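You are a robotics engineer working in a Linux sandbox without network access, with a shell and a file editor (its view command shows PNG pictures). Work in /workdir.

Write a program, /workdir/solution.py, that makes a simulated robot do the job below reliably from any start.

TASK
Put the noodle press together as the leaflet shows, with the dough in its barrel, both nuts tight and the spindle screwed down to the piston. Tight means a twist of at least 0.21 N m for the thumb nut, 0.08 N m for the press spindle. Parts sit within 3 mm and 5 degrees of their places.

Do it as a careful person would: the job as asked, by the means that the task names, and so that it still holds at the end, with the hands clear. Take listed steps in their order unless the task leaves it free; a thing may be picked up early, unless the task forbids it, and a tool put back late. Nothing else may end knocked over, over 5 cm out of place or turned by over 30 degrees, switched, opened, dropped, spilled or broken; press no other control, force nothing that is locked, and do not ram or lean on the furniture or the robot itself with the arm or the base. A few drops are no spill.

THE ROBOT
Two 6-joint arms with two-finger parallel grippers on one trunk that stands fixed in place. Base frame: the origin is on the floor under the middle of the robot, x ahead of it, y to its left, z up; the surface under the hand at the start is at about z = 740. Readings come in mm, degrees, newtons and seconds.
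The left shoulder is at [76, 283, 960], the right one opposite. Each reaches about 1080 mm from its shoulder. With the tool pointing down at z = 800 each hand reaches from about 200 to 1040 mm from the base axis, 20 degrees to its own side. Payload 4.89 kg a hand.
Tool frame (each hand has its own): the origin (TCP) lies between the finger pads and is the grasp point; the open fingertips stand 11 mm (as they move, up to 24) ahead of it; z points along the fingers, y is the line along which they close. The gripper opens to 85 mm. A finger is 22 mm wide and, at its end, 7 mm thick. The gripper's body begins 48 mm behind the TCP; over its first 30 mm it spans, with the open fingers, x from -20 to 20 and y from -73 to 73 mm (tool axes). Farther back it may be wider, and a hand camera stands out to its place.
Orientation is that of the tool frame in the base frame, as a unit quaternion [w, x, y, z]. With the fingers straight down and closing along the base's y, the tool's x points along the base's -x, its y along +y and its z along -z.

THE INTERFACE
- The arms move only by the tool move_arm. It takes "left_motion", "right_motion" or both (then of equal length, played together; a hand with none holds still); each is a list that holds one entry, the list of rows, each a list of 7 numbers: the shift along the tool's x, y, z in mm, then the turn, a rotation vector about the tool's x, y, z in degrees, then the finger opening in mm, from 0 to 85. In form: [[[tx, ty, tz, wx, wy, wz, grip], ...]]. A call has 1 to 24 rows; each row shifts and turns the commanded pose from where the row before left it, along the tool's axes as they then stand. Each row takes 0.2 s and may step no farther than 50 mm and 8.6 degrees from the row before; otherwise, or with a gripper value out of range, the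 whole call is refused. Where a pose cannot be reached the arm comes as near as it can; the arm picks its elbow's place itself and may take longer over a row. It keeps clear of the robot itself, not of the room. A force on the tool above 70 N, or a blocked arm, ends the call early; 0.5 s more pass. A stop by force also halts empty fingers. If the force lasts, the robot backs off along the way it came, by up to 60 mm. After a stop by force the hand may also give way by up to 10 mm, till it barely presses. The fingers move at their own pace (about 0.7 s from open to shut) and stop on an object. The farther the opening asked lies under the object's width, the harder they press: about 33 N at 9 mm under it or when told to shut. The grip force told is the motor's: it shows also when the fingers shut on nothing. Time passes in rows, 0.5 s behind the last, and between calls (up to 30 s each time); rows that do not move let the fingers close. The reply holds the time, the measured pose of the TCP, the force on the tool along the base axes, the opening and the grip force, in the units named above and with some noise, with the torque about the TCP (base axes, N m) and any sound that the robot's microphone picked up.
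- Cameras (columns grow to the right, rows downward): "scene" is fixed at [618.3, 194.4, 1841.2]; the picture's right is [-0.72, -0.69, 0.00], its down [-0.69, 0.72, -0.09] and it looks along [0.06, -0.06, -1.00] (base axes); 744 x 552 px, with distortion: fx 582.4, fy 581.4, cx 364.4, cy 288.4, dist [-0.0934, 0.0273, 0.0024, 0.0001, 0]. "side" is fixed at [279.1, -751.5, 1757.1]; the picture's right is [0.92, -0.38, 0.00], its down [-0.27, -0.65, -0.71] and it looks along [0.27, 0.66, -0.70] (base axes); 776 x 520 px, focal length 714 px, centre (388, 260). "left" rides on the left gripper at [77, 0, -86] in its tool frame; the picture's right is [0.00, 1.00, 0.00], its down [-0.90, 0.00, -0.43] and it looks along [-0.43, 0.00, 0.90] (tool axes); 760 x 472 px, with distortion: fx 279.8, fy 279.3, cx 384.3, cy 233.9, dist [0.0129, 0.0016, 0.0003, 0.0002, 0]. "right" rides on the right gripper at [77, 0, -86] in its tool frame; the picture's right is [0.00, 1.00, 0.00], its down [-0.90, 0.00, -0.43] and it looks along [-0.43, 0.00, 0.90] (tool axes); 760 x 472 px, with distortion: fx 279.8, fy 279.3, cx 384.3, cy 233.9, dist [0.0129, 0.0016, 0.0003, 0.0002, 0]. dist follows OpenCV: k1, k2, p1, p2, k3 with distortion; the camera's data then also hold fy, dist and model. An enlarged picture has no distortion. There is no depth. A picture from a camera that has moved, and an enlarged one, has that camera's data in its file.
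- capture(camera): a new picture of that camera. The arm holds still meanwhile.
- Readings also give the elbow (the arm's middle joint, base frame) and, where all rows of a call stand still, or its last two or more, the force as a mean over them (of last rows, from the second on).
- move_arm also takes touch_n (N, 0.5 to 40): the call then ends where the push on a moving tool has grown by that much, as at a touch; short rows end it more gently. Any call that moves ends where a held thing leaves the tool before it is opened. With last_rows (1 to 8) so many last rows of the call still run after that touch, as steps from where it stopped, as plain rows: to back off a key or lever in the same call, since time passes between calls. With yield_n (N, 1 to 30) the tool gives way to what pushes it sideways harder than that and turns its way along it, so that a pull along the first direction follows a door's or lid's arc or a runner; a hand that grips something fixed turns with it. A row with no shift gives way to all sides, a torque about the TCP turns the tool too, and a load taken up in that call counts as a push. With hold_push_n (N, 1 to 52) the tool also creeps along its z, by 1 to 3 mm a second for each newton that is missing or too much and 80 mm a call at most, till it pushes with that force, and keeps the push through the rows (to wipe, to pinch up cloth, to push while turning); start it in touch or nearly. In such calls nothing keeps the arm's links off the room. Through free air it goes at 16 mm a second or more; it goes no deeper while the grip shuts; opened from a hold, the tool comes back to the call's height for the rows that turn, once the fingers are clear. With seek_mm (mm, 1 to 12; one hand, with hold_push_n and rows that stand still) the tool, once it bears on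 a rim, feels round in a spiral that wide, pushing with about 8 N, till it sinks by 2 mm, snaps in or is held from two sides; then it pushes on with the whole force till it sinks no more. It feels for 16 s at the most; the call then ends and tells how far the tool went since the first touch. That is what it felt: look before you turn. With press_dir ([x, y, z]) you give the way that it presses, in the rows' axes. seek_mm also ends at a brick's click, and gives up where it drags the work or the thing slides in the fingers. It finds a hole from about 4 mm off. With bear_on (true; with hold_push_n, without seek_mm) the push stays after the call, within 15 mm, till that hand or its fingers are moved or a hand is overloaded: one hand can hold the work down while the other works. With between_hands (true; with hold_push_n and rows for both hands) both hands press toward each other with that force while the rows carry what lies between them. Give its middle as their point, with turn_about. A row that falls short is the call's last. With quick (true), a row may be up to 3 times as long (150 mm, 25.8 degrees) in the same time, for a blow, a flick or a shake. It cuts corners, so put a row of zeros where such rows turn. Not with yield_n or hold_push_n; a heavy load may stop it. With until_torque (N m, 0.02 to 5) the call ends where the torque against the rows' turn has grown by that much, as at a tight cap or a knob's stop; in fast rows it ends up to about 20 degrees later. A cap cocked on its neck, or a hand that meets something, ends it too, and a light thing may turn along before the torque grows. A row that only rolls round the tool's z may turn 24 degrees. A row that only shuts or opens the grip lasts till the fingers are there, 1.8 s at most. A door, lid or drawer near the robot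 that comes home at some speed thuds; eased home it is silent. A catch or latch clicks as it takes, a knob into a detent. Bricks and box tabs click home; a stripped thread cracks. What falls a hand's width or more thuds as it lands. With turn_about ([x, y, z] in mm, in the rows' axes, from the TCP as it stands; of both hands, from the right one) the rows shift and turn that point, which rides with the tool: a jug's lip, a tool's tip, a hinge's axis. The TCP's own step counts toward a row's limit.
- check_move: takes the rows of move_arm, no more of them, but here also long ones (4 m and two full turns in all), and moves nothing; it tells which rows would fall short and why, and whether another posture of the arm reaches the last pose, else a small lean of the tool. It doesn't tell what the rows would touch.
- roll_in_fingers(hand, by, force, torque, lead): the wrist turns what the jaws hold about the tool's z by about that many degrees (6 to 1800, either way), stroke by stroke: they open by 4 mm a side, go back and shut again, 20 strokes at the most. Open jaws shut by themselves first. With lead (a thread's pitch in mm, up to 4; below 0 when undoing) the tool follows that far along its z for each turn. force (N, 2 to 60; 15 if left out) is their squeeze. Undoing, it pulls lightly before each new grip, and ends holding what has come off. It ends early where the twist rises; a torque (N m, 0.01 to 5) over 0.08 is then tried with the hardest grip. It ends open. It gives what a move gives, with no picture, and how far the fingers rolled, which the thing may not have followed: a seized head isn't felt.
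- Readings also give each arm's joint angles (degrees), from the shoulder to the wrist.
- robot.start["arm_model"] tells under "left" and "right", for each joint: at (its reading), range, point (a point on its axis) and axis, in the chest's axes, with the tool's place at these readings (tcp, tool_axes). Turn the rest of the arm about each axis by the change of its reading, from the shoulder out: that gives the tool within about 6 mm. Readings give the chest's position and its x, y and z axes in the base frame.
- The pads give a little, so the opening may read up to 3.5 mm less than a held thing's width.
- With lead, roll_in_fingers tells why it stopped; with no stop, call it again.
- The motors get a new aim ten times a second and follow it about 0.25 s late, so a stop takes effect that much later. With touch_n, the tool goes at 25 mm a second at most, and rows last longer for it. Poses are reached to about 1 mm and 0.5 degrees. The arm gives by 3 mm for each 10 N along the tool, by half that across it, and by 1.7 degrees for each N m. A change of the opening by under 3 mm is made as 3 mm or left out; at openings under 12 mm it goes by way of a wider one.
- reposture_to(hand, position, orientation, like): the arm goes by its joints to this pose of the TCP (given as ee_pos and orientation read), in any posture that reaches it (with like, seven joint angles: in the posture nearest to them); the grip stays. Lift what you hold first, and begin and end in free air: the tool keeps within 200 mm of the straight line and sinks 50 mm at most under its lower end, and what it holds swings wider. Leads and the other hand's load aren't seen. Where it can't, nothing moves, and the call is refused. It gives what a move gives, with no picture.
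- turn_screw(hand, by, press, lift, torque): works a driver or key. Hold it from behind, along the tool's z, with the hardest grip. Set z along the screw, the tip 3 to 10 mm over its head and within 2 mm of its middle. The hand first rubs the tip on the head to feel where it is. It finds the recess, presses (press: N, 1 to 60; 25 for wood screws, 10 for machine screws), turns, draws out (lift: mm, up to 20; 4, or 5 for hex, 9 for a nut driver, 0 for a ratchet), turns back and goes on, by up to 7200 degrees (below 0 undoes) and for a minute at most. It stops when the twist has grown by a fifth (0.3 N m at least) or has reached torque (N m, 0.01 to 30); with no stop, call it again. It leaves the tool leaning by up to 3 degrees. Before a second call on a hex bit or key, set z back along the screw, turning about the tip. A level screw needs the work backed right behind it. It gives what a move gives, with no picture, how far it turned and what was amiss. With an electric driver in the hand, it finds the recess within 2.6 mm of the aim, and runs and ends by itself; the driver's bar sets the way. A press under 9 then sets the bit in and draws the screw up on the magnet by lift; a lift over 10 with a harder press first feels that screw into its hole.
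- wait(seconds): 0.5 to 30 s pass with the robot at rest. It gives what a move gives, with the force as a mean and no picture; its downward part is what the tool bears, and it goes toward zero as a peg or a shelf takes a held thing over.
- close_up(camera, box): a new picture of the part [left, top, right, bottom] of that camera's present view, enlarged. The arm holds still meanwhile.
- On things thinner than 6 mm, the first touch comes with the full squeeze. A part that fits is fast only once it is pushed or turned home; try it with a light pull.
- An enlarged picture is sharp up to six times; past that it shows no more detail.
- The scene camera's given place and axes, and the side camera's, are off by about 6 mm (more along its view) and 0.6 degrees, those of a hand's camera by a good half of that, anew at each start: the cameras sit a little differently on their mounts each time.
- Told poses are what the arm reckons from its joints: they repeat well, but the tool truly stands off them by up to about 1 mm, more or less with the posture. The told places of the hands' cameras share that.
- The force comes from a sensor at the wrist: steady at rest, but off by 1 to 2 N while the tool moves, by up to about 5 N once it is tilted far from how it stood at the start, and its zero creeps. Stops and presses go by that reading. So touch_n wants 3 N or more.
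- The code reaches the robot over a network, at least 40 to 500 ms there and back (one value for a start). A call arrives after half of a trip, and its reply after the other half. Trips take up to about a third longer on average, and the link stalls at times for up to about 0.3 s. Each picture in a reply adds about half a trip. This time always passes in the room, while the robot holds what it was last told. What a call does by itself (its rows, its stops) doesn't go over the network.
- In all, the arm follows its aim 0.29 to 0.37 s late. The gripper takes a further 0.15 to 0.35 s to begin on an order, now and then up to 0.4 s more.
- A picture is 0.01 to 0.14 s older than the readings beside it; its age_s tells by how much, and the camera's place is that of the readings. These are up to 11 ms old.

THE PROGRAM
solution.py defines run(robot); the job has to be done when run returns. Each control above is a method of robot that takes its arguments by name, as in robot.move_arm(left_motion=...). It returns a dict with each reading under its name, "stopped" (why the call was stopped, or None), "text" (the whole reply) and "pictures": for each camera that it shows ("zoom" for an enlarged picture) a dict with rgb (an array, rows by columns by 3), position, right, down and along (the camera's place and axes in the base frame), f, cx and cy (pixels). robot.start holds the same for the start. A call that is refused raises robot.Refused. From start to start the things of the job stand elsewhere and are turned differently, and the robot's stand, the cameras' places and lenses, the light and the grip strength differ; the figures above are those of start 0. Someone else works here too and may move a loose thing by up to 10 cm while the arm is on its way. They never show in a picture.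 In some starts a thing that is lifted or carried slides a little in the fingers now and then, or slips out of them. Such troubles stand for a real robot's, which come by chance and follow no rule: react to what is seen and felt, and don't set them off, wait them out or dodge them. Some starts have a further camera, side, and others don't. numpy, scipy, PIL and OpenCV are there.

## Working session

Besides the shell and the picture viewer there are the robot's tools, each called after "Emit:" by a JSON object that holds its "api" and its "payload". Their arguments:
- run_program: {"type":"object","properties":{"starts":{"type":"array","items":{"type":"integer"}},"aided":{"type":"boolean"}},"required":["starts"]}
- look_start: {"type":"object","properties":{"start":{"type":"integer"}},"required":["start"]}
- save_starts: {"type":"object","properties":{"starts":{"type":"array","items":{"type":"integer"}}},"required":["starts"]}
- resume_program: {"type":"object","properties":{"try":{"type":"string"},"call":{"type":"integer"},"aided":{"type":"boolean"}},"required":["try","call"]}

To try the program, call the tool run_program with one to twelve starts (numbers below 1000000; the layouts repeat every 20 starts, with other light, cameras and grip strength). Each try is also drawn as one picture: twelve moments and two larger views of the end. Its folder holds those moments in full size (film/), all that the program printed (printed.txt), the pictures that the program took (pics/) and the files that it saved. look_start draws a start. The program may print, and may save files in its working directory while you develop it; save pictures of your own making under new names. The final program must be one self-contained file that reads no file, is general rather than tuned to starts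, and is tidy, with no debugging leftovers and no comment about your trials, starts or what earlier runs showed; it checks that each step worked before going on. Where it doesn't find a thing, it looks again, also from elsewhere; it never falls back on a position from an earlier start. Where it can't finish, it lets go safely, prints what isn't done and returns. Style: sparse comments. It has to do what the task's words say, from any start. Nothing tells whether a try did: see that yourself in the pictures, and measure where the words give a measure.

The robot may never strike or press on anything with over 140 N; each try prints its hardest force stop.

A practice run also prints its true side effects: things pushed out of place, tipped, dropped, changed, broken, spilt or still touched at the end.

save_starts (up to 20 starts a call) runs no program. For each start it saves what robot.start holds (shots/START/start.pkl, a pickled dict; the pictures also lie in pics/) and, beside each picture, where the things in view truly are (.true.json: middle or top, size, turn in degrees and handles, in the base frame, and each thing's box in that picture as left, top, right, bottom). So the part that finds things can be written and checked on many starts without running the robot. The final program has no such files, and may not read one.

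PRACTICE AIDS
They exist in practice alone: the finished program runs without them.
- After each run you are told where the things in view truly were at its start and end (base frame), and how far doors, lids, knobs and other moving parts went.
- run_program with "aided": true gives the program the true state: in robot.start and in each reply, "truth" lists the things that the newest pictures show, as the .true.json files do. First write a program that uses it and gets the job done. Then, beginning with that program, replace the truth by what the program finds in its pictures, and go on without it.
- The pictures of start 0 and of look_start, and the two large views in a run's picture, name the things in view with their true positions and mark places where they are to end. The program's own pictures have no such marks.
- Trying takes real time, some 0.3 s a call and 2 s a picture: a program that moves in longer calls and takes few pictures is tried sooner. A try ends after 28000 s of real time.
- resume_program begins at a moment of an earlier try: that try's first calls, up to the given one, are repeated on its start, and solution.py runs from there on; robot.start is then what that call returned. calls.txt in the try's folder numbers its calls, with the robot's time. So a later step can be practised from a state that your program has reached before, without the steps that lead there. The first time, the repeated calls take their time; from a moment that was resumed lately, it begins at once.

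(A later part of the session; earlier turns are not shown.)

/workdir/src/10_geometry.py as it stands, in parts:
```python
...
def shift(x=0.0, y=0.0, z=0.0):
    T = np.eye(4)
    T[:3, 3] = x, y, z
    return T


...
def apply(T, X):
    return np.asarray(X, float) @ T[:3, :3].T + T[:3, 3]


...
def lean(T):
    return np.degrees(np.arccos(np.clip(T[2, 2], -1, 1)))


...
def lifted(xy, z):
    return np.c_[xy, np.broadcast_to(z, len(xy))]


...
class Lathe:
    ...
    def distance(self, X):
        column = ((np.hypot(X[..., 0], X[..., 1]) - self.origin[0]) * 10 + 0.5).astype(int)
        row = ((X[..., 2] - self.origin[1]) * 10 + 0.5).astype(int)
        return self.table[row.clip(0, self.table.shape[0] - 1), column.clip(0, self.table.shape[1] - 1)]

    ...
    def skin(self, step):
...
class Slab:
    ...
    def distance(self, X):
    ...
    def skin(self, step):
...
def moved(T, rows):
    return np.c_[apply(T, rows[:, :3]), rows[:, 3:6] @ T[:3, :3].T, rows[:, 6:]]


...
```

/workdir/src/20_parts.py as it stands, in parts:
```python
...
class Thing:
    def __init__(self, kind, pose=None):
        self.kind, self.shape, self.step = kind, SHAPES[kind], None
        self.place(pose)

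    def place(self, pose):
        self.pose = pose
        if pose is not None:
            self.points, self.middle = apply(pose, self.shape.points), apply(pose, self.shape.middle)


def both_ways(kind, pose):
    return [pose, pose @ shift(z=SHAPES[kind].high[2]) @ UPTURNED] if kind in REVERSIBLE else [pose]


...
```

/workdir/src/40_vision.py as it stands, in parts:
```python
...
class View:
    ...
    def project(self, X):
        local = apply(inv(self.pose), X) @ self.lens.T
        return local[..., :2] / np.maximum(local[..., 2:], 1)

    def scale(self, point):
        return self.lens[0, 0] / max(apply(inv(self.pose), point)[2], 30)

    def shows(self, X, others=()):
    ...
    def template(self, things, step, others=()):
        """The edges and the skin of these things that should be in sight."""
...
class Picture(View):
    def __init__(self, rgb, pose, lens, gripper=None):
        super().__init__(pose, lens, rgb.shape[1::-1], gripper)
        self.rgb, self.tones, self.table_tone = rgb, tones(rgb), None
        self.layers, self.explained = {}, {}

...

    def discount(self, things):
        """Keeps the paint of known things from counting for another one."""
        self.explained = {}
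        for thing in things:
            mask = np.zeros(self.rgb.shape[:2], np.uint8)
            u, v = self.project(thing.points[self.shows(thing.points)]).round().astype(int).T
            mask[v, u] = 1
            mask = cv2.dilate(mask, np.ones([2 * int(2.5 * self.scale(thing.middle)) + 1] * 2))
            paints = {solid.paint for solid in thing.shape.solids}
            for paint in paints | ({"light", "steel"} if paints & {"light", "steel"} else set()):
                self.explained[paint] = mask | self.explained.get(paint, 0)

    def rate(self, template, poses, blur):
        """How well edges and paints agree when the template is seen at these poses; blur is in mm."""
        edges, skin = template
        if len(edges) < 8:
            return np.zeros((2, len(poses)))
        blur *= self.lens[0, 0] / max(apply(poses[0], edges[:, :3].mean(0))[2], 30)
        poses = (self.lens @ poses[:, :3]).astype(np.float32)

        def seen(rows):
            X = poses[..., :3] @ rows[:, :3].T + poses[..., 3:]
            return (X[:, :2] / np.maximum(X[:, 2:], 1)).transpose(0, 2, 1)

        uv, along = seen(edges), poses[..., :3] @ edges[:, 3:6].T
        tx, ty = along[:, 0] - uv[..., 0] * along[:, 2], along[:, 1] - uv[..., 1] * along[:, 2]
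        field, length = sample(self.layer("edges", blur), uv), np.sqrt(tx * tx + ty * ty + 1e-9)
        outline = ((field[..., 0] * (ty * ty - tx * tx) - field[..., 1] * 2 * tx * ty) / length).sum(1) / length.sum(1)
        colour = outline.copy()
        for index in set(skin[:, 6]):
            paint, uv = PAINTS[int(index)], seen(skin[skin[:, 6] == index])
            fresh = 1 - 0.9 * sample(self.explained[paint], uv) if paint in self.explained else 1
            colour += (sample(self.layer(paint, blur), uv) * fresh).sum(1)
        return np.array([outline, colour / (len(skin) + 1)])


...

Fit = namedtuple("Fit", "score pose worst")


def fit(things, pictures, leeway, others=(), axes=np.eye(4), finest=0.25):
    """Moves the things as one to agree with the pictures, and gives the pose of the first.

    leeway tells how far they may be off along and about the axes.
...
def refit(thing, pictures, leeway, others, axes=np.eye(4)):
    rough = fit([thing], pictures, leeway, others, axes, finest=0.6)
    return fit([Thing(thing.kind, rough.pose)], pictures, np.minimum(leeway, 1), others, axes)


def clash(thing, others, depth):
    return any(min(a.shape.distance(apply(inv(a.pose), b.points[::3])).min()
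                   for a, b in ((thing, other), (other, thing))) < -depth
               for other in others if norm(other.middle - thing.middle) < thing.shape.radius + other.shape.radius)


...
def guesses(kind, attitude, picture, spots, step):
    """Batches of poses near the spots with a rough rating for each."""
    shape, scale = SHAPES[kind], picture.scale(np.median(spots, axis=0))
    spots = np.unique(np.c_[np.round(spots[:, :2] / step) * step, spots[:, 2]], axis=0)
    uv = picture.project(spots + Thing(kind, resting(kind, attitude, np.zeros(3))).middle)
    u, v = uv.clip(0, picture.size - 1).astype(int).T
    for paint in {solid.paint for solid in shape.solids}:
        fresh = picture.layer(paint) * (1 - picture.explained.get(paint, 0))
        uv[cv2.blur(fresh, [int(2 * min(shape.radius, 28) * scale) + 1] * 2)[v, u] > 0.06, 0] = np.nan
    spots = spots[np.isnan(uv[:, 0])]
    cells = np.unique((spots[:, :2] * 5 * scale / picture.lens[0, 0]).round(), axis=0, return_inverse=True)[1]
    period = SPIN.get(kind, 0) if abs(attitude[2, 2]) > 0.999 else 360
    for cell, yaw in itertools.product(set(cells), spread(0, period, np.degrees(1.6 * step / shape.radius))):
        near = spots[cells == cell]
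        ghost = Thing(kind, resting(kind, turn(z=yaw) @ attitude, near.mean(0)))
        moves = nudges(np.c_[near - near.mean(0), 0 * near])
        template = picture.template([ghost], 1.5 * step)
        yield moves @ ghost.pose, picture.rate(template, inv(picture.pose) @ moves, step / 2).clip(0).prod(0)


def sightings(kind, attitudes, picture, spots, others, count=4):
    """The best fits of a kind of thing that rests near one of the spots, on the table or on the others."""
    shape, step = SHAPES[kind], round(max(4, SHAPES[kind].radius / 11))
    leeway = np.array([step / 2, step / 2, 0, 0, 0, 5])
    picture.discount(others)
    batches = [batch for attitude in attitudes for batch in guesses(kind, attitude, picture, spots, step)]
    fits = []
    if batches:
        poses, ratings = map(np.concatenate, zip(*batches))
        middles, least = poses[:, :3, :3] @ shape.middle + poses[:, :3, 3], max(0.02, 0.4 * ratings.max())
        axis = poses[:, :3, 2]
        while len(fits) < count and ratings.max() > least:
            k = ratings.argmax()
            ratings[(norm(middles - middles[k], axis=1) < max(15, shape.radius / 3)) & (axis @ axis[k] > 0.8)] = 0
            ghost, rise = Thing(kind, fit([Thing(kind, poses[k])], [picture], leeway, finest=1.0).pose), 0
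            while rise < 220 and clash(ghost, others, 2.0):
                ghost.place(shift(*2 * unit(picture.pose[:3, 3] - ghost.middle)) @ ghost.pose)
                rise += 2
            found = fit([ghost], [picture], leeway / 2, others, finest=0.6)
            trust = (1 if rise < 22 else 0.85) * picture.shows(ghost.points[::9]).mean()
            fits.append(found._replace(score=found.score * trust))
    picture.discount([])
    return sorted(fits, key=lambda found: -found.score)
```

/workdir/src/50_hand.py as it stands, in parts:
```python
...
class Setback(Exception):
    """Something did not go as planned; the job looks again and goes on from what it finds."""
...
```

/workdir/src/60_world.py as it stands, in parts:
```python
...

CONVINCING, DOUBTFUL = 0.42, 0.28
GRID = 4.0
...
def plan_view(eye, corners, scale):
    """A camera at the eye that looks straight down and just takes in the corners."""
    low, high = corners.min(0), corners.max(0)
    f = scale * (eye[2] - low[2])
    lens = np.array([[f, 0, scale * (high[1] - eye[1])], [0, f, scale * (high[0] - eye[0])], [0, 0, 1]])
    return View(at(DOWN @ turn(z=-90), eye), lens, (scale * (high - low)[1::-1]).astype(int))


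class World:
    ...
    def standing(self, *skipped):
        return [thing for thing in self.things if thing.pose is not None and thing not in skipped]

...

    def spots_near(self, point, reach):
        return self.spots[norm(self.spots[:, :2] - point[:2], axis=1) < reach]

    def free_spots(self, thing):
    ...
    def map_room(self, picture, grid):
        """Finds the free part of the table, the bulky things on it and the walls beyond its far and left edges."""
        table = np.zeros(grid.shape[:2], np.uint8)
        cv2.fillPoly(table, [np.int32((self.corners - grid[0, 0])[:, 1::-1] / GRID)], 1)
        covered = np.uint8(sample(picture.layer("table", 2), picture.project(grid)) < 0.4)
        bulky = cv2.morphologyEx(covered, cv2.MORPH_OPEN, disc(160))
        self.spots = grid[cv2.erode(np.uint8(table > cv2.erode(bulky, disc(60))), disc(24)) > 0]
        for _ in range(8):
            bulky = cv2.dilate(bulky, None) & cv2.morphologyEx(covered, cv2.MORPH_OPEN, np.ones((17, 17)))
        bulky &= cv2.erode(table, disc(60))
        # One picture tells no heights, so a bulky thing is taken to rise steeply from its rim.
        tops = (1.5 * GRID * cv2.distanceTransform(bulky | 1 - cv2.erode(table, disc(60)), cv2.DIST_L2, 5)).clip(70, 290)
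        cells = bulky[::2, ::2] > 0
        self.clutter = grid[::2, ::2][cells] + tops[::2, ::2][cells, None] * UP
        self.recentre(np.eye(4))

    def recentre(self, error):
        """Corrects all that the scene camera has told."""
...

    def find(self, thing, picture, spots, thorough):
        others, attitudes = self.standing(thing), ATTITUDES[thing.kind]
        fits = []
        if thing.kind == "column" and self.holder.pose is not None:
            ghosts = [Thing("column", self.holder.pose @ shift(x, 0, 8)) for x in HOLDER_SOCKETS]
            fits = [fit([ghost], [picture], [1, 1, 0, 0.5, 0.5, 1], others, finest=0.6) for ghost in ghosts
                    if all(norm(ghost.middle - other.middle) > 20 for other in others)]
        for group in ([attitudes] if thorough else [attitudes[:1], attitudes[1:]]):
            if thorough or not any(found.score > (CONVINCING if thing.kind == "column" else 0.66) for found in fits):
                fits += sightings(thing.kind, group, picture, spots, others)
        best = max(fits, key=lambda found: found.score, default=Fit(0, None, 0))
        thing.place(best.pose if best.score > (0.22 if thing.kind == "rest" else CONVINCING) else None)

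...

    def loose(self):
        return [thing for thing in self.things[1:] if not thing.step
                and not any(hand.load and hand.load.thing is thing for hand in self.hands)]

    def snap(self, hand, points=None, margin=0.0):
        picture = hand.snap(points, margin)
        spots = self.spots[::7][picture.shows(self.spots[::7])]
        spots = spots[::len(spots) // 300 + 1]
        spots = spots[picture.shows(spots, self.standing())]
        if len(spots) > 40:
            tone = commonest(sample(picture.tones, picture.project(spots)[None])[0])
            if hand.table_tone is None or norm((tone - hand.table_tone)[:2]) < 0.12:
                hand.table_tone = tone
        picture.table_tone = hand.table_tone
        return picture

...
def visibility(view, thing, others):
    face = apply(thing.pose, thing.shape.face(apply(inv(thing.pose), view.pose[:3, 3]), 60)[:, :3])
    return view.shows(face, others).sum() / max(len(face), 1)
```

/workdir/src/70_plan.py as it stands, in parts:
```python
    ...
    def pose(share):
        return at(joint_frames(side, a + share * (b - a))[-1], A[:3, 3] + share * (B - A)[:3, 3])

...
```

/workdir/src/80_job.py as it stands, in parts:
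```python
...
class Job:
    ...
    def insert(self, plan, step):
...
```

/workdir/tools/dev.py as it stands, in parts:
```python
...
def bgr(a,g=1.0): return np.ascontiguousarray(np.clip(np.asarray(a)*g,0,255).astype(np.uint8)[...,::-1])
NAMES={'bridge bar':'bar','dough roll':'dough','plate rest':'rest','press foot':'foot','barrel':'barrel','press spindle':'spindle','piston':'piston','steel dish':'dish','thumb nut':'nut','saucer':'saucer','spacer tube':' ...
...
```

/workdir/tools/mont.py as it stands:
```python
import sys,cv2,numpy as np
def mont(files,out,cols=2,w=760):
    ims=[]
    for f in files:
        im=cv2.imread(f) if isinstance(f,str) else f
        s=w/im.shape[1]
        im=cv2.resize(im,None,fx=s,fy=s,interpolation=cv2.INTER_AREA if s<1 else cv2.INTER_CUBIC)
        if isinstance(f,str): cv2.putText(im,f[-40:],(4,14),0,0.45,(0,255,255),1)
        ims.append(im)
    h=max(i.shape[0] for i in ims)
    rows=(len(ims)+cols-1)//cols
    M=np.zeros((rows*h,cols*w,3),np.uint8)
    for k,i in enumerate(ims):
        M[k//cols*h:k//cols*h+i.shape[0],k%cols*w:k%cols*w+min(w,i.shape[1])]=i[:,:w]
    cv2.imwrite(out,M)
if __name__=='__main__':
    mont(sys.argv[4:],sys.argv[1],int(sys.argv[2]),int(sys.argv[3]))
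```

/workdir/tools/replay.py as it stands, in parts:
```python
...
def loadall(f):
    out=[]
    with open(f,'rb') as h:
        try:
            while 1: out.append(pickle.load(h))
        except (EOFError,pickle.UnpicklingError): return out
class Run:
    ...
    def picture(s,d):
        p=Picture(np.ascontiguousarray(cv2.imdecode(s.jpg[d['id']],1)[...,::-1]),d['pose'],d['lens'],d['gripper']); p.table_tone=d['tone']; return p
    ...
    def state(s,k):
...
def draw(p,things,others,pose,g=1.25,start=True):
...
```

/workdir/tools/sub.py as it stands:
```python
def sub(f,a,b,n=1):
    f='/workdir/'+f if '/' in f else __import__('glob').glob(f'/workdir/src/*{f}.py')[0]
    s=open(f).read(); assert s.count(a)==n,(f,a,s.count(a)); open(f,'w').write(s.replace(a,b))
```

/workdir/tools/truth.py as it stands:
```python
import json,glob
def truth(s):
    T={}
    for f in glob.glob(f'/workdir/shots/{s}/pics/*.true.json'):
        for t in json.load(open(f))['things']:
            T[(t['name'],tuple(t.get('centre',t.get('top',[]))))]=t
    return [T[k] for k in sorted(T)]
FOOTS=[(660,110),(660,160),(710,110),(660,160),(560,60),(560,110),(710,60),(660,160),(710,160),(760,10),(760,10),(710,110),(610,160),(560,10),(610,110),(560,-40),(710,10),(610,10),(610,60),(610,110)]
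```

Emit:
{"api": "resume_program", "payload": {"try": "017_start50", "call": 159}}

```text
start 50: the program ran to its end; ended at 389 s after 36 calls; force stops 0; side effects: np dough broken; np dough is still touched; picture: runs/019_start50/film.png
truly, at the start (base frame, mm): steel dish middle [610.0, -376.0, 755.0], turned -111.0 degrees; column middle [830.0, 386.0, 847.0], turned -91.0 degrees; spacer tube middle [803.0, -252.0, 787.0], turned -72.0 degrees; column middle [830.0, 331.0, 847.0], turned -91.0 degrees; spacer tube middle [855.0, -316.0, 787.0], turned -58.0 degrees; cradle plate middle [579.0, 238.0, 760.0], turned -116.0 degrees; bridge bar middle [704.0, 243.0, 765.0], turned 76.0 degrees; brass die middle [588.0, -193.0, 750.0], turned 80.0 degrees; barrel middle [807.0, -190.0, 771.0], turned -156.0 degrees; dough roll middle [737.0, -335.0, 769.0], turned -80.0 degrees; piston middle [610.0, -15.0, 758.0], turned 36.0 degrees; thumb nut middle [661.0, -104.0, 748.0], turned -168.0 degrees; thumb nut middle [868.0, -374.0, 748.0], turned -20.0 degrees; press spindle middle [890.0, 241.0, 754.0], turned 100.0 degrees; saucer middle [737.0, -335.0, 746.0], turned -80.0 degrees; plate rest middle [618.0, 219.0, 748.0], turned -116.0 degrees
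truly, at the end (base frame, mm): steel dish middle [624.0, -258.0, 755.0], turned -102.0 degrees; column middle [817.0, 351.0, 877.0], turned -89.0 degrees; spacer tube middle [803.0, -252.0, 787.0], turned -72.0 degrees; column middle [830.0, 331.0, 847.0], turned -91.0 degrees; spacer tube middle [855.0, -316.0, 787.0], turned -58.0 degrees; cradle plate middle [667.0, 104.0, 744.0], turned -138.0 degrees; bridge bar middle [705.0, 243.0, 765.0], turned 72.0 degrees; brass die middle [583.0, -198.0, 751.0], turned 83.0 degrees; barrel middle [807.0, -190.0, 771.0], turned -157.0 degrees; dough roll middle [737.0, -335.0, 799.0], turned -80.0 degrees; piston middle [610.0, -15.0, 758.0], turned 36.0 degrees; thumb nut middle [661.0, -104.0, 748.0], turned -168.0 degrees; thumb nut middle [868.0, -374.0, 748.0], turned -20.0 degrees; press spindle middle [890.0, 241.0, 754.0], turned 100.0 degrees; saucer middle [737.0, -335.0, 746.0], turned -80.0 degrees; press foot middle [760.0, 10.0, 759.0], turned -90.0 degrees
[42] 340.1:42.4/0.1 341.5:42.4/0.0 342.8:42.4/0.1 344.1:42.4/0.1 False
[31] 345.8:30.1/2.0 347.2:30.1/2.1 348.5:30.1/2.1 349.8:30.1/2.2 False
[31, 31, 31] 351.3:30.1/2.4 352.6:30.1/2.4 353.9:30.1/2.0 355.3:30.1/2.5 False
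[31, 31, 31] 357.0:30.1/2.1 358.3:30.1/2.7 359.6:30.1/2.4 360.9:30.1/2.1 False
[31, 31, 31] 362.5:30.1/2.6 363.8:30.1/2.4 365.1:30.1/2.1 366.4:30.1/1.5 False
[42] 367.7:41.9/0.0 369.0:41.9/0.2 370.3:41.9/0.2 371.6:41.9/0.1 False
[28] 373.8:28.5/0.0 375.2:28.5/0.7 376.5:28.5/0.2 377.8:28.5/0.7 True
[28, 28, 28] 379.3:28.5/0.5 380.6:28.5/0.5 381.9:28.5/0.3 383.2:28.5/0.3 False
[28, 28, 28] 385.0:28.5/0.6 386.3:28.5/0.5 387.6:28.5/0.4 388.9:28.5/0.8 False
```

```bash
cd /workdir
cat > /tmp/a.py <<'EOF'
import sys; sys.path.insert(0,'/workdir/tools')
from replay import *
for r,name in [('017_start46','dish'),('016_start25','piston')]:
    R=Run(r); last=None
    for i,t in R.truth.items():
        c=[x['centre'] for x in t if name in x['name']]
        if c and c!=last: print(r,i,c); last=c
ims=[]
for s in (46,48,50,53):
    R=Run(f'017_start{s}'); D=loadall(R.dir+'/drops.pkl'); ims.append(bgr(R.picture(D[0]['overhead']).rgb,1.2))
mont(ims,'/workdir/view/a.png',2,900)
EOF
OMP_NUM_THREADS=1 python3 /tmp/a.py; grep -B3 -m1 SETBACK runs/016_start25/log.txt | cut -c1-150
```

```text
017_start46 1 [[572.0, -72.0, 755.0]]
017_start46 9 [[530.0, 19.0, 755.0]]
017_start46 35 [[529.0, 19.0, 755.0]]
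016_start25 1 [[398.0, -200.0, 758.0]]
016_start25 68 [[438.0, -157.0, 758.0]]
016_start25 74 [[561.0, 109.0, 936.0]]
016_start25 76 [[560.0, 111.0, 900.0]]
016_start25 130 [[561.0, 111.0, 900.0]]
[219 t450]    mv r fetch>inspect>grip 1  [415.3, -196.3, 1098.9] F [2.8, -1.2, 0.6] Mz 0.22 w 85.3 0.1 
[220 t454]    mv r fetch>inspect>travel 13  [386.0, -200.3, 831.0] F [0.0, -0.4, 1.2] Mz 0.01 w 85.3 0.0 
[221 t454]   fit 228 inspect>glance piston 0.01/0.01 d [ 0.3 -6.5  0. ] at [ 397.8 -205.8  740. ] lean 0.0 err [-40.2 -48.8   0. ] 0.1s
[221 t454] SETBACK the piston is not where it was
```

View /workdir/view/a.png

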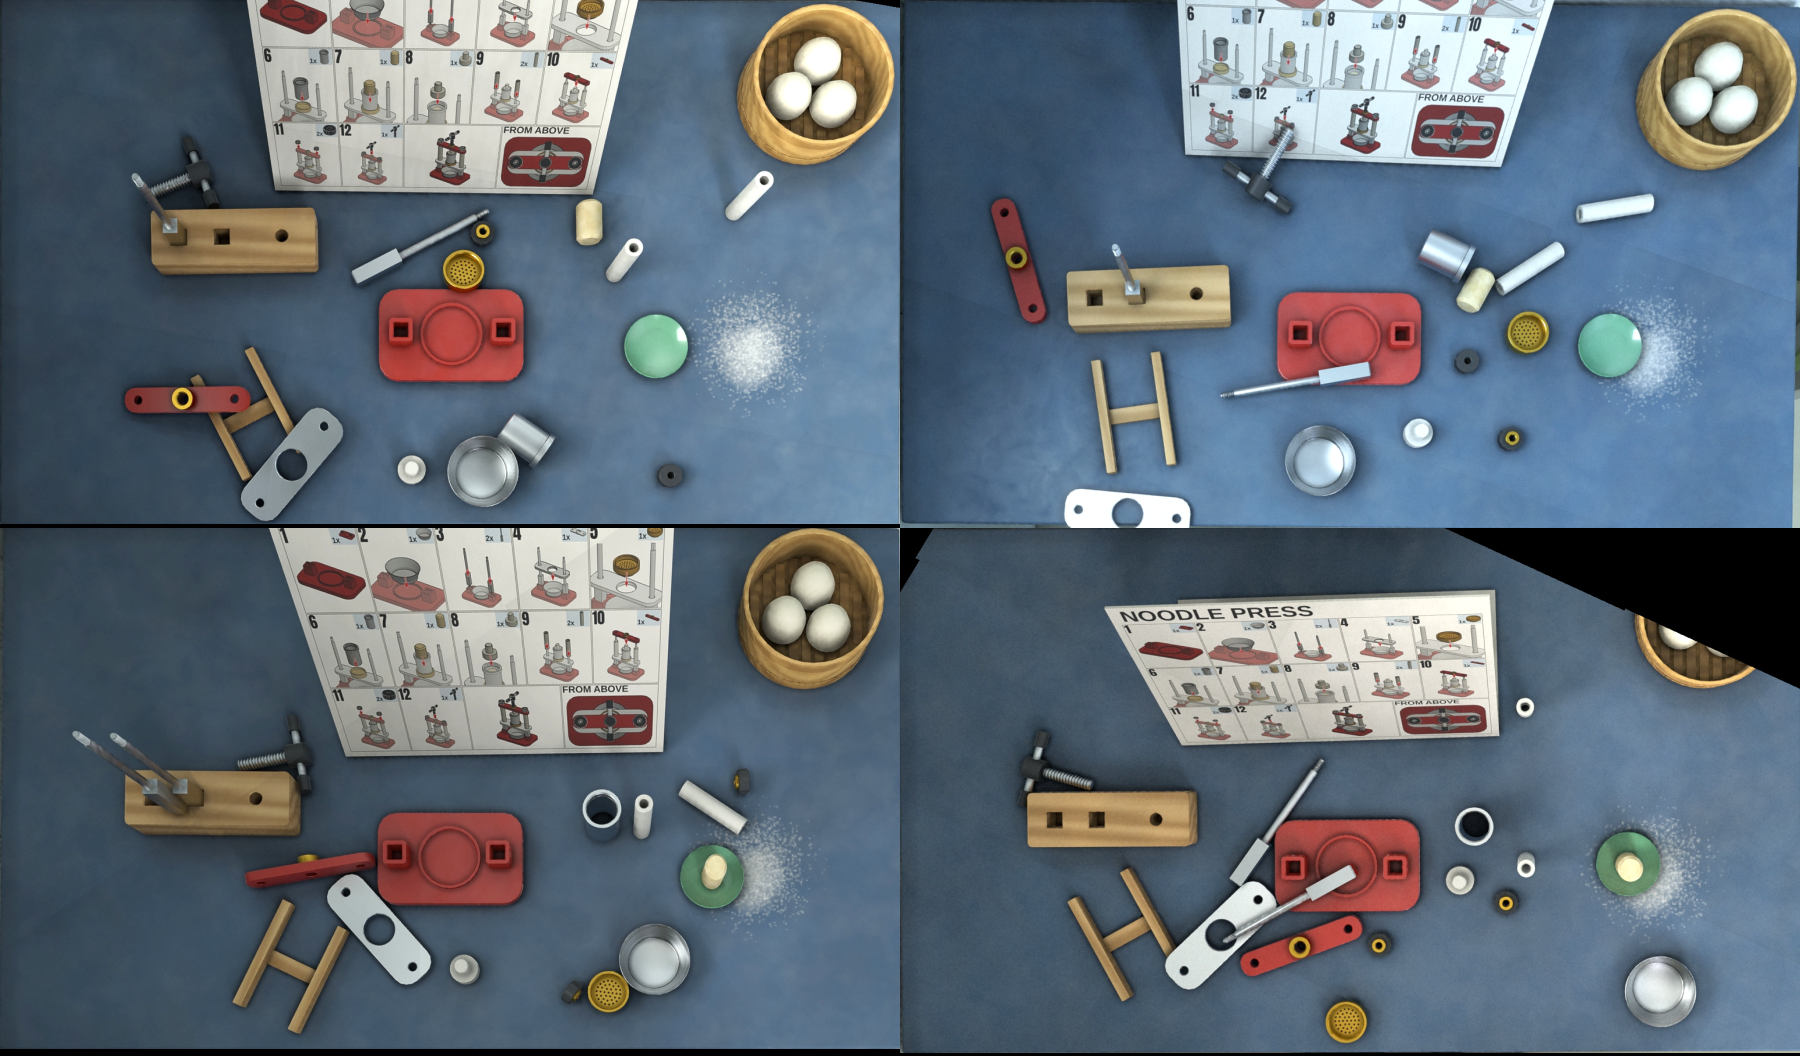

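```bash
cd /workdir; cat tools/sub.py; cat > /tmp/e.py <<'EOF'
import sys; sys.path.insert(0,'/workdir/tools')
from sub import sub
sub('vision','''def clash(thing, others, depth):
    return any(min(a.shape.distance(apply(inv(a.pose), b.points[::3])).min()
                   for a, b in ((thing, other), (other, thing))) < -depth
               for other in others if norm(other.middle - thing.middle) < thing.shape.radius + other.shape.radius)
''','''def separation(thing, others):
    """The gap to the nearest of the others, below zero where they overlap."""
    return min((a.shape.distance(apply(inv(a.pose), b.points[::3])).min()
                for other in others if norm(other.middle - thing.middle) < thing.shape.radius + other.shape.radius
                for a, b in ((thing, other), (other, thing))), default=FAR)
''')
sub('vision','while rise < 220 and clash(ghost, others, 2.0):','while rise < 220 and separation(ghost, others) < -2:')
sub('parts','''        self.kind, self.shape, self.step = kind, SHAPES[kind], None
''','''        self.kind, self.shape, self.step = kind, SHAPES[kind], None
        self.strayed, self.decoys = False, []
''')
s=open('/workdir/src/60_world.py').read()
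a=s.index('    def find(self'); b=s.index('    def loose(self')
s=s[:a]+'''    def find(self, thing, picture):
        """Looks for a thing all over a picture. One that has strayed may lie any way up, and on top of others."""
        kind, others, attitudes, fits = thing.kind, self.standing(thing), ATTITUDES[thing.kind], []
        spots = self.perches(thing) if thing.strayed else self.spots
        spots = spots[picture.shows(spots)]
        if picture.gripper:
            spots = spots[norm(spots - picture.pose[:3, 3], axis=1) < 480]
        if kind == "column" and self.holder.pose is not None:
            ghosts = [Thing(kind, self.holder.pose @ shift(x, 0, 8)) for x in HOLDER_SOCKETS]
            fits = [fit([ghost], [picture], [1, 1, 0, 0.5, 0.5, 1], others, finest=0.6) for ghost in ghosts
                    if all(norm(ghost.middle - other.middle) > 20 for other in others)]
        for group in ([[attitude] for attitude in attitudes] if thing.strayed else [attitudes[:1], attitudes[1:]]):
            if thing.strayed or not any(found.score > (CONVINCING if kind == "column" else 0.66) for found in fits):
                fits += sightings(kind, group, picture, spots, others)

        def merit(found):
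            middle = apply(found.pose, thing.shape.middle)
            return found.score - 0.15 * sum(norm(middle - decoy) < 25 for decoy in thing.decoys)

        best = max(fits, key=merit, default=None)
        least = 0.22 if kind == "rest" else CONVINCING
        thing.place(best.pose if best and merit(best) > least else None)
        thing.strayed |= thing.pose is None

    def refresh(self, picture, things):
        """Follows the things that are in sight, and looks about for those that are not where they were."""
        for thing in things:
            others = self.standing(thing)
            if thing.pose is not None and visibility(picture, thing, others) > 0.4:
                found = fit([thing], [picture], [8, 8, 0, 0, 0, 2], others, finest=0.6)
                thing.place(found.pose if found.score > CONVINCING else None)
                thing.strayed |= thing.pose is None
        for thing in things:
            if thing.pose is None:
                self.find(thing, picture)

    def measure(self, thing, pictures):
        """Finds just how a thing lies. It counts as level unless a slant fits clearly better."""
        kind, others = thing.kind, self.standing(thing)

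        def judged(found, doubt):
            ghost = Thing(kind, found.pose)
            hover = min(ghost.points[:, 2].min() - self.height, separation(ghost, others))
            return found._replace(score=found.score - doubt - 0.015 * np.clip(abs(hover) - 2.5, 0, 10))

        def settled(pose, slant):
            level = refit(Thing(kind, pose), pictures, [5, 5, 2, 0, 0, 3], others)
            slanted = refit(Thing(kind, level.pose), pictures, [4, 4, 5, slant, slant, slant / 2], others)
            return [judged(level, 0), judged(slanted, 0.03)]

        fits = settled(thing.pose, 7)
        if fittest(fits).score < CERTAIN:
            spots = self.perches(thing)
            spots = spots[norm(spots[:, :2] - thing.middle[:2], axis=1) < 25 + thing.shape.radius / 2]
            for picture in pictures:
                for found in sightings(kind, ATTITUDES[kind], picture, spots, others, count=5)[:3]:
                    fits += settled(found.pose, 12)
            for _ in range(2):
                fits += settled(fittest(fits).pose, 12)[1:]
        found = fittest(fits)
        if found.score < PLAIN or found.worst < DOUBTFUL:
            thing.decoys.append(thing.middle)
            thing.lose()
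            raise Setback("it is not where it seemed to be")
        thing.place(found.pose)

'''+s[b:]
open('/workdir/src/60_world.py','w').write(s)
sub('world','''    def spots_near(self, point, reach):
        return self.spots[norm(self.spots[:, :2] - point[:2], axis=1) < reach]
''','''    def perches(self, thing):
        """The spots on the table and on the level faces of the other things."""
        skins = [moved(other.pose, other.shape.skin) for other in self.standing(thing)]
        return np.vstack([self.spots] + [skin[skin[:, 5] > 0.95, :3].round() for skin in skins])
''')
sub('world','CONVINCING, DOUBTFUL = 0.42, 0.28','CERTAIN, PLAIN, CONVINCING, DOUBTFUL = 0.8, 0.5, 0.42, 0.28')
sub('vision','''Fit = namedtuple("Fit", "score pose worst")
''','''Fit = namedtuple("Fit", "score pose worst")


def fittest(fits):
    return max(fits, key=lambda found: found.score)
''')
sub('parts','''apply(pose, self.shape.middle)

''','''apply(pose, self.shape.middle)

    def lose(self):
        self.pose, self.strayed = None, True

''')
sub('vision','''for batch in guesses(kind, attitude, picture, spots, step)]''','''if len(spots)
               for batch in guesses(kind, attitude, picture, spots, step)]''')
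EOF
python3 /tmp/e.py
cat > tools/drop_test.py <<'EOF'
import sys,time; sys.path.insert(0,'/workdir/tools')
from replay import *
import dev
def scene(name):
    R=Run(name); D=loadall(R.dir+'/drops.pkl'); w,_=R.state(-1); return R,D,w
if __name__=='__main__':
  for s in sys.argv[1:]:
    R,D,w=scene(s); over=R.picture(D[0]['overhead'])
    for t in w.things[4:]: t.step=None; t.lose()
    t0=time.time(); w.refresh(over,w.things[1:]); print('==',s,f'refresh {time.time()-t0:.0f}s','missing',[t.kind for t in w.things if t.pose is None])
    best=[]; f0=dev.fittest
    def spy(f): best.append(f0(f).score); return f0(f)
    dev.fittest=spy; ims=[]
    for d in D[1:]:
        row=d['row']; k=NAMES[row['name']]; c=[t for t in w.standing() if t.kind==k]
        if not c: print(k,'not found'); continue
        t=min(c,key=lambda t:norm(t.middle-row['centre'])); e0=norm(t.middle-row['centre']); l0=lean(t.pose); t0=time.time(); ps=[R.picture(p) for p in d['pictures']]
        try: w.measure(t,ps); r=f'{norm(t.middle-row["centre"]):.1f}mm lean {lean(t.pose):.0f}'; ims.append(draw(ps[0],[t],w.standing(t),t.pose,start=False))
        except Setback: r='REJECTED'
        print(f'{k:8} true {row["tilt"]:3} over {e0:.0f}mm lean {l0:.0f} -> {r} {best[-1]:.2f} {time.time()-t0:.0f}s',flush=True)
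    dev.fittest=f0
    pickle.dump([t.pose for t in w.things],open(f'/tmp/measured_{s}.pkl','wb'))
EOF
export OMP_NUM_THREADS=1; (python3 tools/drop_test.py 017_start46 017_start48 > /tmp/o1 2>&1 &  python3 tools/drop_test.py 017_start50 017_start53 > /tmp/o2 2>&1; wait); cat /tmp/o1 /tmp/o2 | cut -c1-160
```

```text
def sub(f,a,b,n=1):
    f='/workdir/'+f if '/' in f else __import__('glob').glob(f'/workdir/src/*{f}.py')[0]
    s=open(f).read(); assert s.count(a)==n,(f,a,s.count(a)); open(f,'w').write(s.replace(a,b))
== 017_start46 refresh 27s missing []
dish     true   0 over 1mm lean 0 -> 1.9mm lean 0 0.86 1s
column   true   0 over 1mm lean 0 -> 0.8mm lean 0 0.63 4s
tube     true   0 over 1mm lean 0 -> 0.7mm lean 0 0.94 0s
column   true  90 over 1mm lean 90 -> 2.4mm lean 90 0.77 5s
tube     true   0 over 1mm lean 0 -> 0.5mm lean 0 0.95 0s
plate    true   9 over 3mm lean 0 -> 0.7mm lean 9 0.84 1s
bar      true  10 over 10mm lean 172 -> 0.6mm lean 10 0.81 10s
die      true   9 over 3mm lean 0 -> 1.0mm lean 9 0.80 1s
barrel   true  87 over 1mm lean 88 -> 0.7mm lean 88 0.80 5s
dough    true  90 over 1mm lean 90 -> 1.1mm lean 90 0.84 0s
piston   true   0 over 1mm lean 180 -> 1.2mm lean 0 0.83 5s
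nut      true   0 over 1mm lean 0 -> 0.7mm lean 0 0.89 0s
nut      true 159 over 16mm lean 180 -> 15.5mm lean 180 0.85 0s
spindle  true  90 over 41mm lean 90 -> 41.7mm lean 89 0.65 10s
== 017_start48 refresh 32s missing ['plate']
dish     true   0 over 1mm lean 0 -> 1.2mm lean 0 0.90 0s
column   true  95 over 250mm lean 0 -> REJECTED 0.30 2s
tube     true  90 over 4mm lean 90 -> 1.1mm lean 90 0.92 0s
column   true   0 over 588mm lean 90 -> REJECTED 0.00 1s
tube     true  90 over 3mm lean 90 -> 0.6mm lean 90 0.96 0s
plate not found
bar      true   0 over 3mm lean 0 -> 0.7mm lean 0 0.87 0s
die      true   0 over 2mm lean 0 -> 0.8mm lean 0 0.82 1s
barrel   true  87 over 2mm lean 88 -> 0.9mm lean 88 0.76 4s
dough    true  90 over 2mm lean 90 -> 0.3mm lean 90 0.81 0s
piston   true   0 over 5mm lean 180 -> 1.5mm lean 0 0.83 5s
nut      true 180 over 2mm lean 180 -> 1.1mm lean 180 0.83 0s
nut      true   0 over 1mm lean 0 -> 1.0mm lean 0 0.91 0s
spindle  true 111 over 17mm lean 90 -> 0.8mm lean 111 0.66 9s
== 017_start50 refresh 25s missing []
dish     true   0 over 3mm lean 0 -> 2.0mm lean 0 0.86 0s
column   true   0 over 41mm lean 1 -> 0.5mm lean 0 0.78 3s
tube     true   0 over 2mm lean 0 -> 0.8mm lean 0 0.94 0s
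column   true   0 over 38mm lean 0 -> 37.8mm lean 0 0.79 3s
tube     true  90 over 4mm lean 90 -> 0.9mm lean 90 0.97 0s
plate    true   0 over 2mm lean 0 -> 0.5mm lean 0 0.83 1s
bar      true  90 over 1mm lean 90 -> 0.8mm lean 90 0.87 0s
die      true   0 over 3mm lean 0 -> 1.2mm lean 0 0.85 1s
barrel   true   0 over 1mm lean 0 -> 1.0mm lean 0 0.93 0s
dough    true   0 over 5mm lean 0 -> 3.0mm lean 0 0.71 4s
piston   true   0 over 2mm lean 0 -> 0.5mm lean 0 0.85 0s
nut      true  90 over 2mm lean 90 -> 0.8mm lean 90 0.88 0s
nut      true  90 over 4mm lean 90 -> 1.0mm lean 90 0.79 3s
spindle  true  90 over 3mm lean 90 -> 1.1mm lean 90 0.65 10s
== 017_start53 refresh 25s missing []
dish     true   0 over 1mm lean 0 -> 2.2mm lean 0 0.87 0s
column   true  93 over 124mm lean 0 -> 0.7mm lean 93 0.78 4s
tube     true   0 over 1mm lean 0 -> 0.6mm lean 0 0.95 0s
column   true  90 over 112mm lean 93 -> 111.6mm lean 93 0.84 0s
tube     true   0 over 168mm lean 90 -> REJECTED 0.48 3s
plate    true   6 over 7mm lean 0 -> 0.6mm lean 6 0.80 1s
bar      true   0 over 2mm lean 0 -> 0.6mm lean 0 0.84 1s
die      true   0 over 1mm lean 0 -> 1.0mm lean 0 0.79 6s
barrel   true   0 over 1mm lean 0 -> 1.1mm lean 0 0.90 0s
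dough    true   0 over 1mm lean 0 -> 1.3mm lean 0 0.87 0s
piston   true   0 over 1mm lean 0 -> 1.1mm lean 0 0.83 0s
nut      true 180 over 1mm lean 180 -> 1.8mm lean 180 0.82 0s
nut      true 180 over 1mm lean 180 -> 1.3mm lean 180 0.87 0s
spindle  true  90 over 3mm lean 90 -> 1.1mm lean 90 0.58 11s
```

```bash
cd /workdir; cat > /tmp/a.py <<'EOF'
import sys,time; sys.path.insert(0,'/workdir/tools')
from drop_test import *
ims=[]
for s in ('017_start48','017_start53'):
    R,D,w=scene(s); over=R.picture(D[0]['overhead'])
    for t in w.things[4:]: t.step=None; t.lose()
    s0=dev.sightings
    def spy(kind,att,*a,**k):
        r=s0(kind,att,*a,**k)
        if kind in('column','plate','tube'): print(s[-2:],kind,round(lean(att[0])),[(round(float(f.score),2),*apply(f.pose,SHAPES[kind].middle).astype(int).tolist()) for f in r])
        return r
    dev.sightings=spy; w.refresh(over,w.things[1:]); dev.sightings=s0
    im=bgr(over.rgb,1.2)
    for t in w.standing():
        for u in over.project(over.template([t],2,[])[0][:,:3]): cv2.circle(im,tuple(u.round().astype(int)),1,(0,255,0),-1)
        cv2.putText(im,t.kind,tuple(over.project(t.middle).astype(int)),0,.7,(0,255,255),2)
    ims.append(im)
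mont(ims,'/workdir/view/a.png',2,950)
EOF
OMP_NUM_THREADS=1 python3 /tmp/a.py | cut -c1-170
```

```text
48 plate 0 [(0.41, 472, 454, 744), (0.33, 986, 330, 744), (0.26, 549, 168, 744), (0.2, 519, 196, 744)]
48 column 0 [(0.48, 971, 218, 839), (0.48, 974, 370, 839), (0.43, 1025, 373, 839), (0.36, 1069, 367, 839)]
48 column 90 [(0.64, 1038, -65, 749), (0.62, 1057, -71, 749), (0.58, 1056, 381, 749), (0.57, 1055, 381, 749)]
48 column 0 [(0.48, 971, 218, 839), (0.48, 974, 370, 839), (0.43, 1025, 373, 839), (0.34, 1064, 378, 839)]
48 column 90 [(0.64, 1039, -65, 749), (0.62, 1057, -71, 749), (0.58, 1056, 381, 749), (0.57, 1055, 381, 749)]
48 tube 0 [(0.5, 575, 77, 787), (0.44, 989, 361, 787), (0.42, 800, -79, 787), (0.41, 786, -58, 787)]
48 tube 90 [(0.85, 805, -79, 750), (0.84, 805, -79, 750), (0.82, 887, -192, 750), (0.82, 887, -192, 750)]
48 tube 0 [(0.5, 575, 77, 787), (0.45, 971, 221, 787), (0.44, 967, 304, 787), (0.44, 989, 361, 787)]
48 tube 90 [(0.82, 887, -192, 750), (0.82, 887, -192, 750), (0.48, 972, 324, 750), (0.47, 967, 338, 750)]
53 plate 0 [(0.82, 472, 173, 759)]
53 column 0 [(0.59, 551, 10, 852), (0.48, 787, -168, 839), (0.4, 740, 161, 839), (0.39, 551, -146, 839)]
53 column 90 [(0.56, 903, 128, 749), (0.53, 901, 38, 749), (0.52, 904, 78, 749), (0.51, 909, -81, 749)]
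53 column 0 [(0.48, 787, -168, 839), (0.4, 740, 161, 839), (0.39, 866, 248, 839), (0.39, 551, -146, 839)]
53 column 90 [(0.56, 903, 128, 749), (0.53, 901, 38, 749), (0.51, 903, 82, 749), (0.51, 909, -81, 749)]
53 tube 0 [(0.8, 563, -224, 786), (0.74, 764, -224, 787), (0.64, 549, -141, 787), (0.5, 881, 242, 787)]
53 tube 90 [(0.82, 900, -133, 750), (0.82, 900, -133, 750), (0.66, 891, 254, 750), (0.65, 891, 252, 750)]
53 tube 0 [(0.8, 563, -224, 787), (0.74, 764, -224, 786), (0.64, 549, -141, 787), (0.5, 881, 242, 787)]
53 tube 90 [(0.66, 891, 254, 750), (0.65, 891, 252, 750), (0.63, 892, 235, 750), (0.61, 892, 234, 750)]
```

View /workdir/view/a.png

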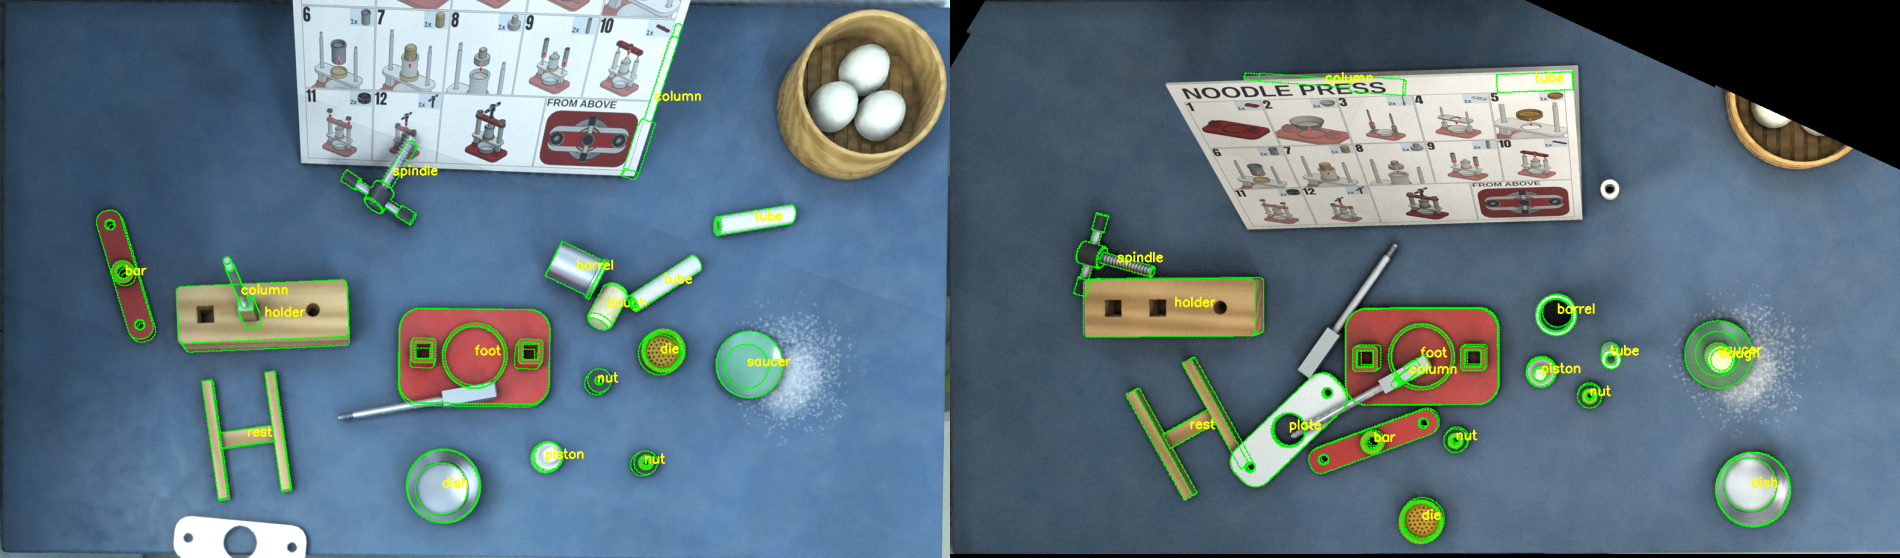

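```bash
cd /workdir; cat > /tmp/e.py <<'EOF'
import sys; sys.path.insert(0,'/workdir/tools')
from sub import sub
s=open('/workdir/src/40_vision.py').read()
a=s.index('    def discount(self'); b=s.index('    def rate(self')
s=s[:a]+'''    def cover(self, points, radius):
        mask, points = np.zeros(self.rgb.shape[:2], np.uint8), points[self.shows(points)]
        if len(points):
            u, v = self.project(points).round().astype(int).T
            mask[v, u] = 1
            mask = cv2.dilate(mask, np.ones([2 * int(radius * self.scale(points.mean(0))) + 1] * 2))
        return mask

    def discount(self, things):
        """Keeps the paint of known things, and of the backdrop, from counting for another one."""
        self.explained = dict.fromkeys(PAINTS, self.cover(self.backdrop, 9))
        for thing in things:
            mask, paints = self.cover(thing.points, 2.5), {solid.paint for solid in thing.shape.solids}
            for paint in paints | ({"light", "steel"} if paints & {"light", "steel"} else set()):
                self.explained[paint] = mask | self.explained[paint]

'''+s[b:]
open('/workdir/src/40_vision.py','w').write(s)
sub('vision','self.layers, self.explained = {}, {}','self.layers, self.explained, self.backdrop = {}, {}, np.empty((0, 3))')
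sub('vision','    picture.discount([])\n','    picture.explained = {}\n')
sub('vision','picture.explained.get(paint, 0)','picture.explained[paint]')
sub('vision','''    shape, step = SHAPES[kind], round(max(4, SHAPES[kind].radius / 11))
''','''    shape = SHAPES[kind]
    step = round(max(4, min(shape.radius / 11, np.median(shape.high - shape.low) / 3)))
''')
sub('world','''        self.recentre(np.eye(4))
''','''        picture.backdrop = grid[bulky > 0]
        self.recentre(np.eye(4))
''')
sub('world','''            spots = spots[norm(spots - picture.pose[:3, 3], axis=1) < 480]
''','''            spots = spots[norm(spots - picture.pose[:3, 3], axis=1) < 480]
            picture.backdrop = np.vstack(np.linspace(self.clutter, lifted(self.clutter[:, :2], self.height), 6))
''')
sub('world','low, high = corners.min(0), corners.max(0)','low, high = corners.min(0) - [30, 30, 0], corners.max(0)')
EOF
python3 /tmp/e.py; sed -i 's/^def scene(name):/def scene(name):\n    global GR/; s/over=R.picture(D\[0\]\[.overhead.\])$/over=R.picture(D[0]["overhead"]); over.backdrop=lifted(w.clutter[:,:2],740)/' tools/drop_test.py /tmp/a.py; sed -i '/global GR/d' tools/drop_test.py; time OMP_NUM_THREADS=1 python3 /tmp/a.py | cut -c1-170
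```

```text
48 plate 0 [(0.36, 472, 454, 744), (0.26, 549, 168, 744), (0.23, 542, 213, 744), (0.2, 519, 196, 744)]
48 column 0 [(0.62, 742, 436, 877), (0.53, 742, 437, 876), (0.38, 798, -78, 838), (0.27, 1099, 369, 839)]
48 column 90 [(0.64, 645, 232, 762), (0.46, 641, 253, 762), (0.4, 647, 236, 758), (0.39, 851, -148, 749)]
48 column 0 [(0.38, 799, -78, 839), (0.35, 781, -50, 839), (0.28, 1100, 370, 838), (0.18, 1108, -72, 839)]
48 column 90 [(0.64, 645, 232, 762), (0.46, 641, 253, 762), (0.4, 647, 236, 758), (0.39, 851, -148, 749)]
48 tube 0 [(0.5, 575, 77, 787), (0.42, 800, -79, 787), (0.41, 786, -58, 787), (0.37, 772, -38, 787)]
48 tube 90 [(0.85, 805, -79, 750), (0.84, 805, -79, 750), (0.82, 887, -192, 750), (0.82, 887, -192, 750)]
48 tube 0 [(0.5, 575, 77, 786)]
48 tube 90 [(0.82, 887, -192, 750), (0.82, 887, -192, 750), (0.82, 887, -192, 750), (0.82, 887, -192, 750)]
53 plate 0 [(0.82, 472, 173, 759)]
53 column 0 [(0.59, 551, 10, 853), (0.46, 761, -223, 839), (0.42, 567, -223, 838), (0.4, 536, 41, 856)]
53 column 90 [(0.82, 620, 99, 749), (0.7, 510, 85, 766), (0.53, 520, 66, 766), (0.49, 623, 98, 749)]
53 column 0 [(0.59, 551, 10, 853), (0.49, 535, 39, 856), (0.46, 761, -223, 839), (0.42, 567, -223, 839)]
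53 column 90 [(0.7, 510, 85, 766), (0.7, 510, 85, 766)]
53 tube 0 [(0.8, 563, -224, 787), (0.74, 764, -224, 787), (0.64, 549, -141, 787)]
53 tube 90 [(0.44, 537, -405, 750), (0.44, 537, -405, 750), (0.39, 526, -403, 750), (0.34, 516, -389, 750)]
53 tube 0 [(0.74, 764, -224, 787), (0.64, 549, -141, 787)]
53 tube 90 [(0.44, 537, -405, 750), (0.44, 537, -405, 750), (0.39, 526, -403, 750), (0.34, 516, -389, 750)]
real	0m48.964s
user	0m48.738s
sys	0m0.510s
```

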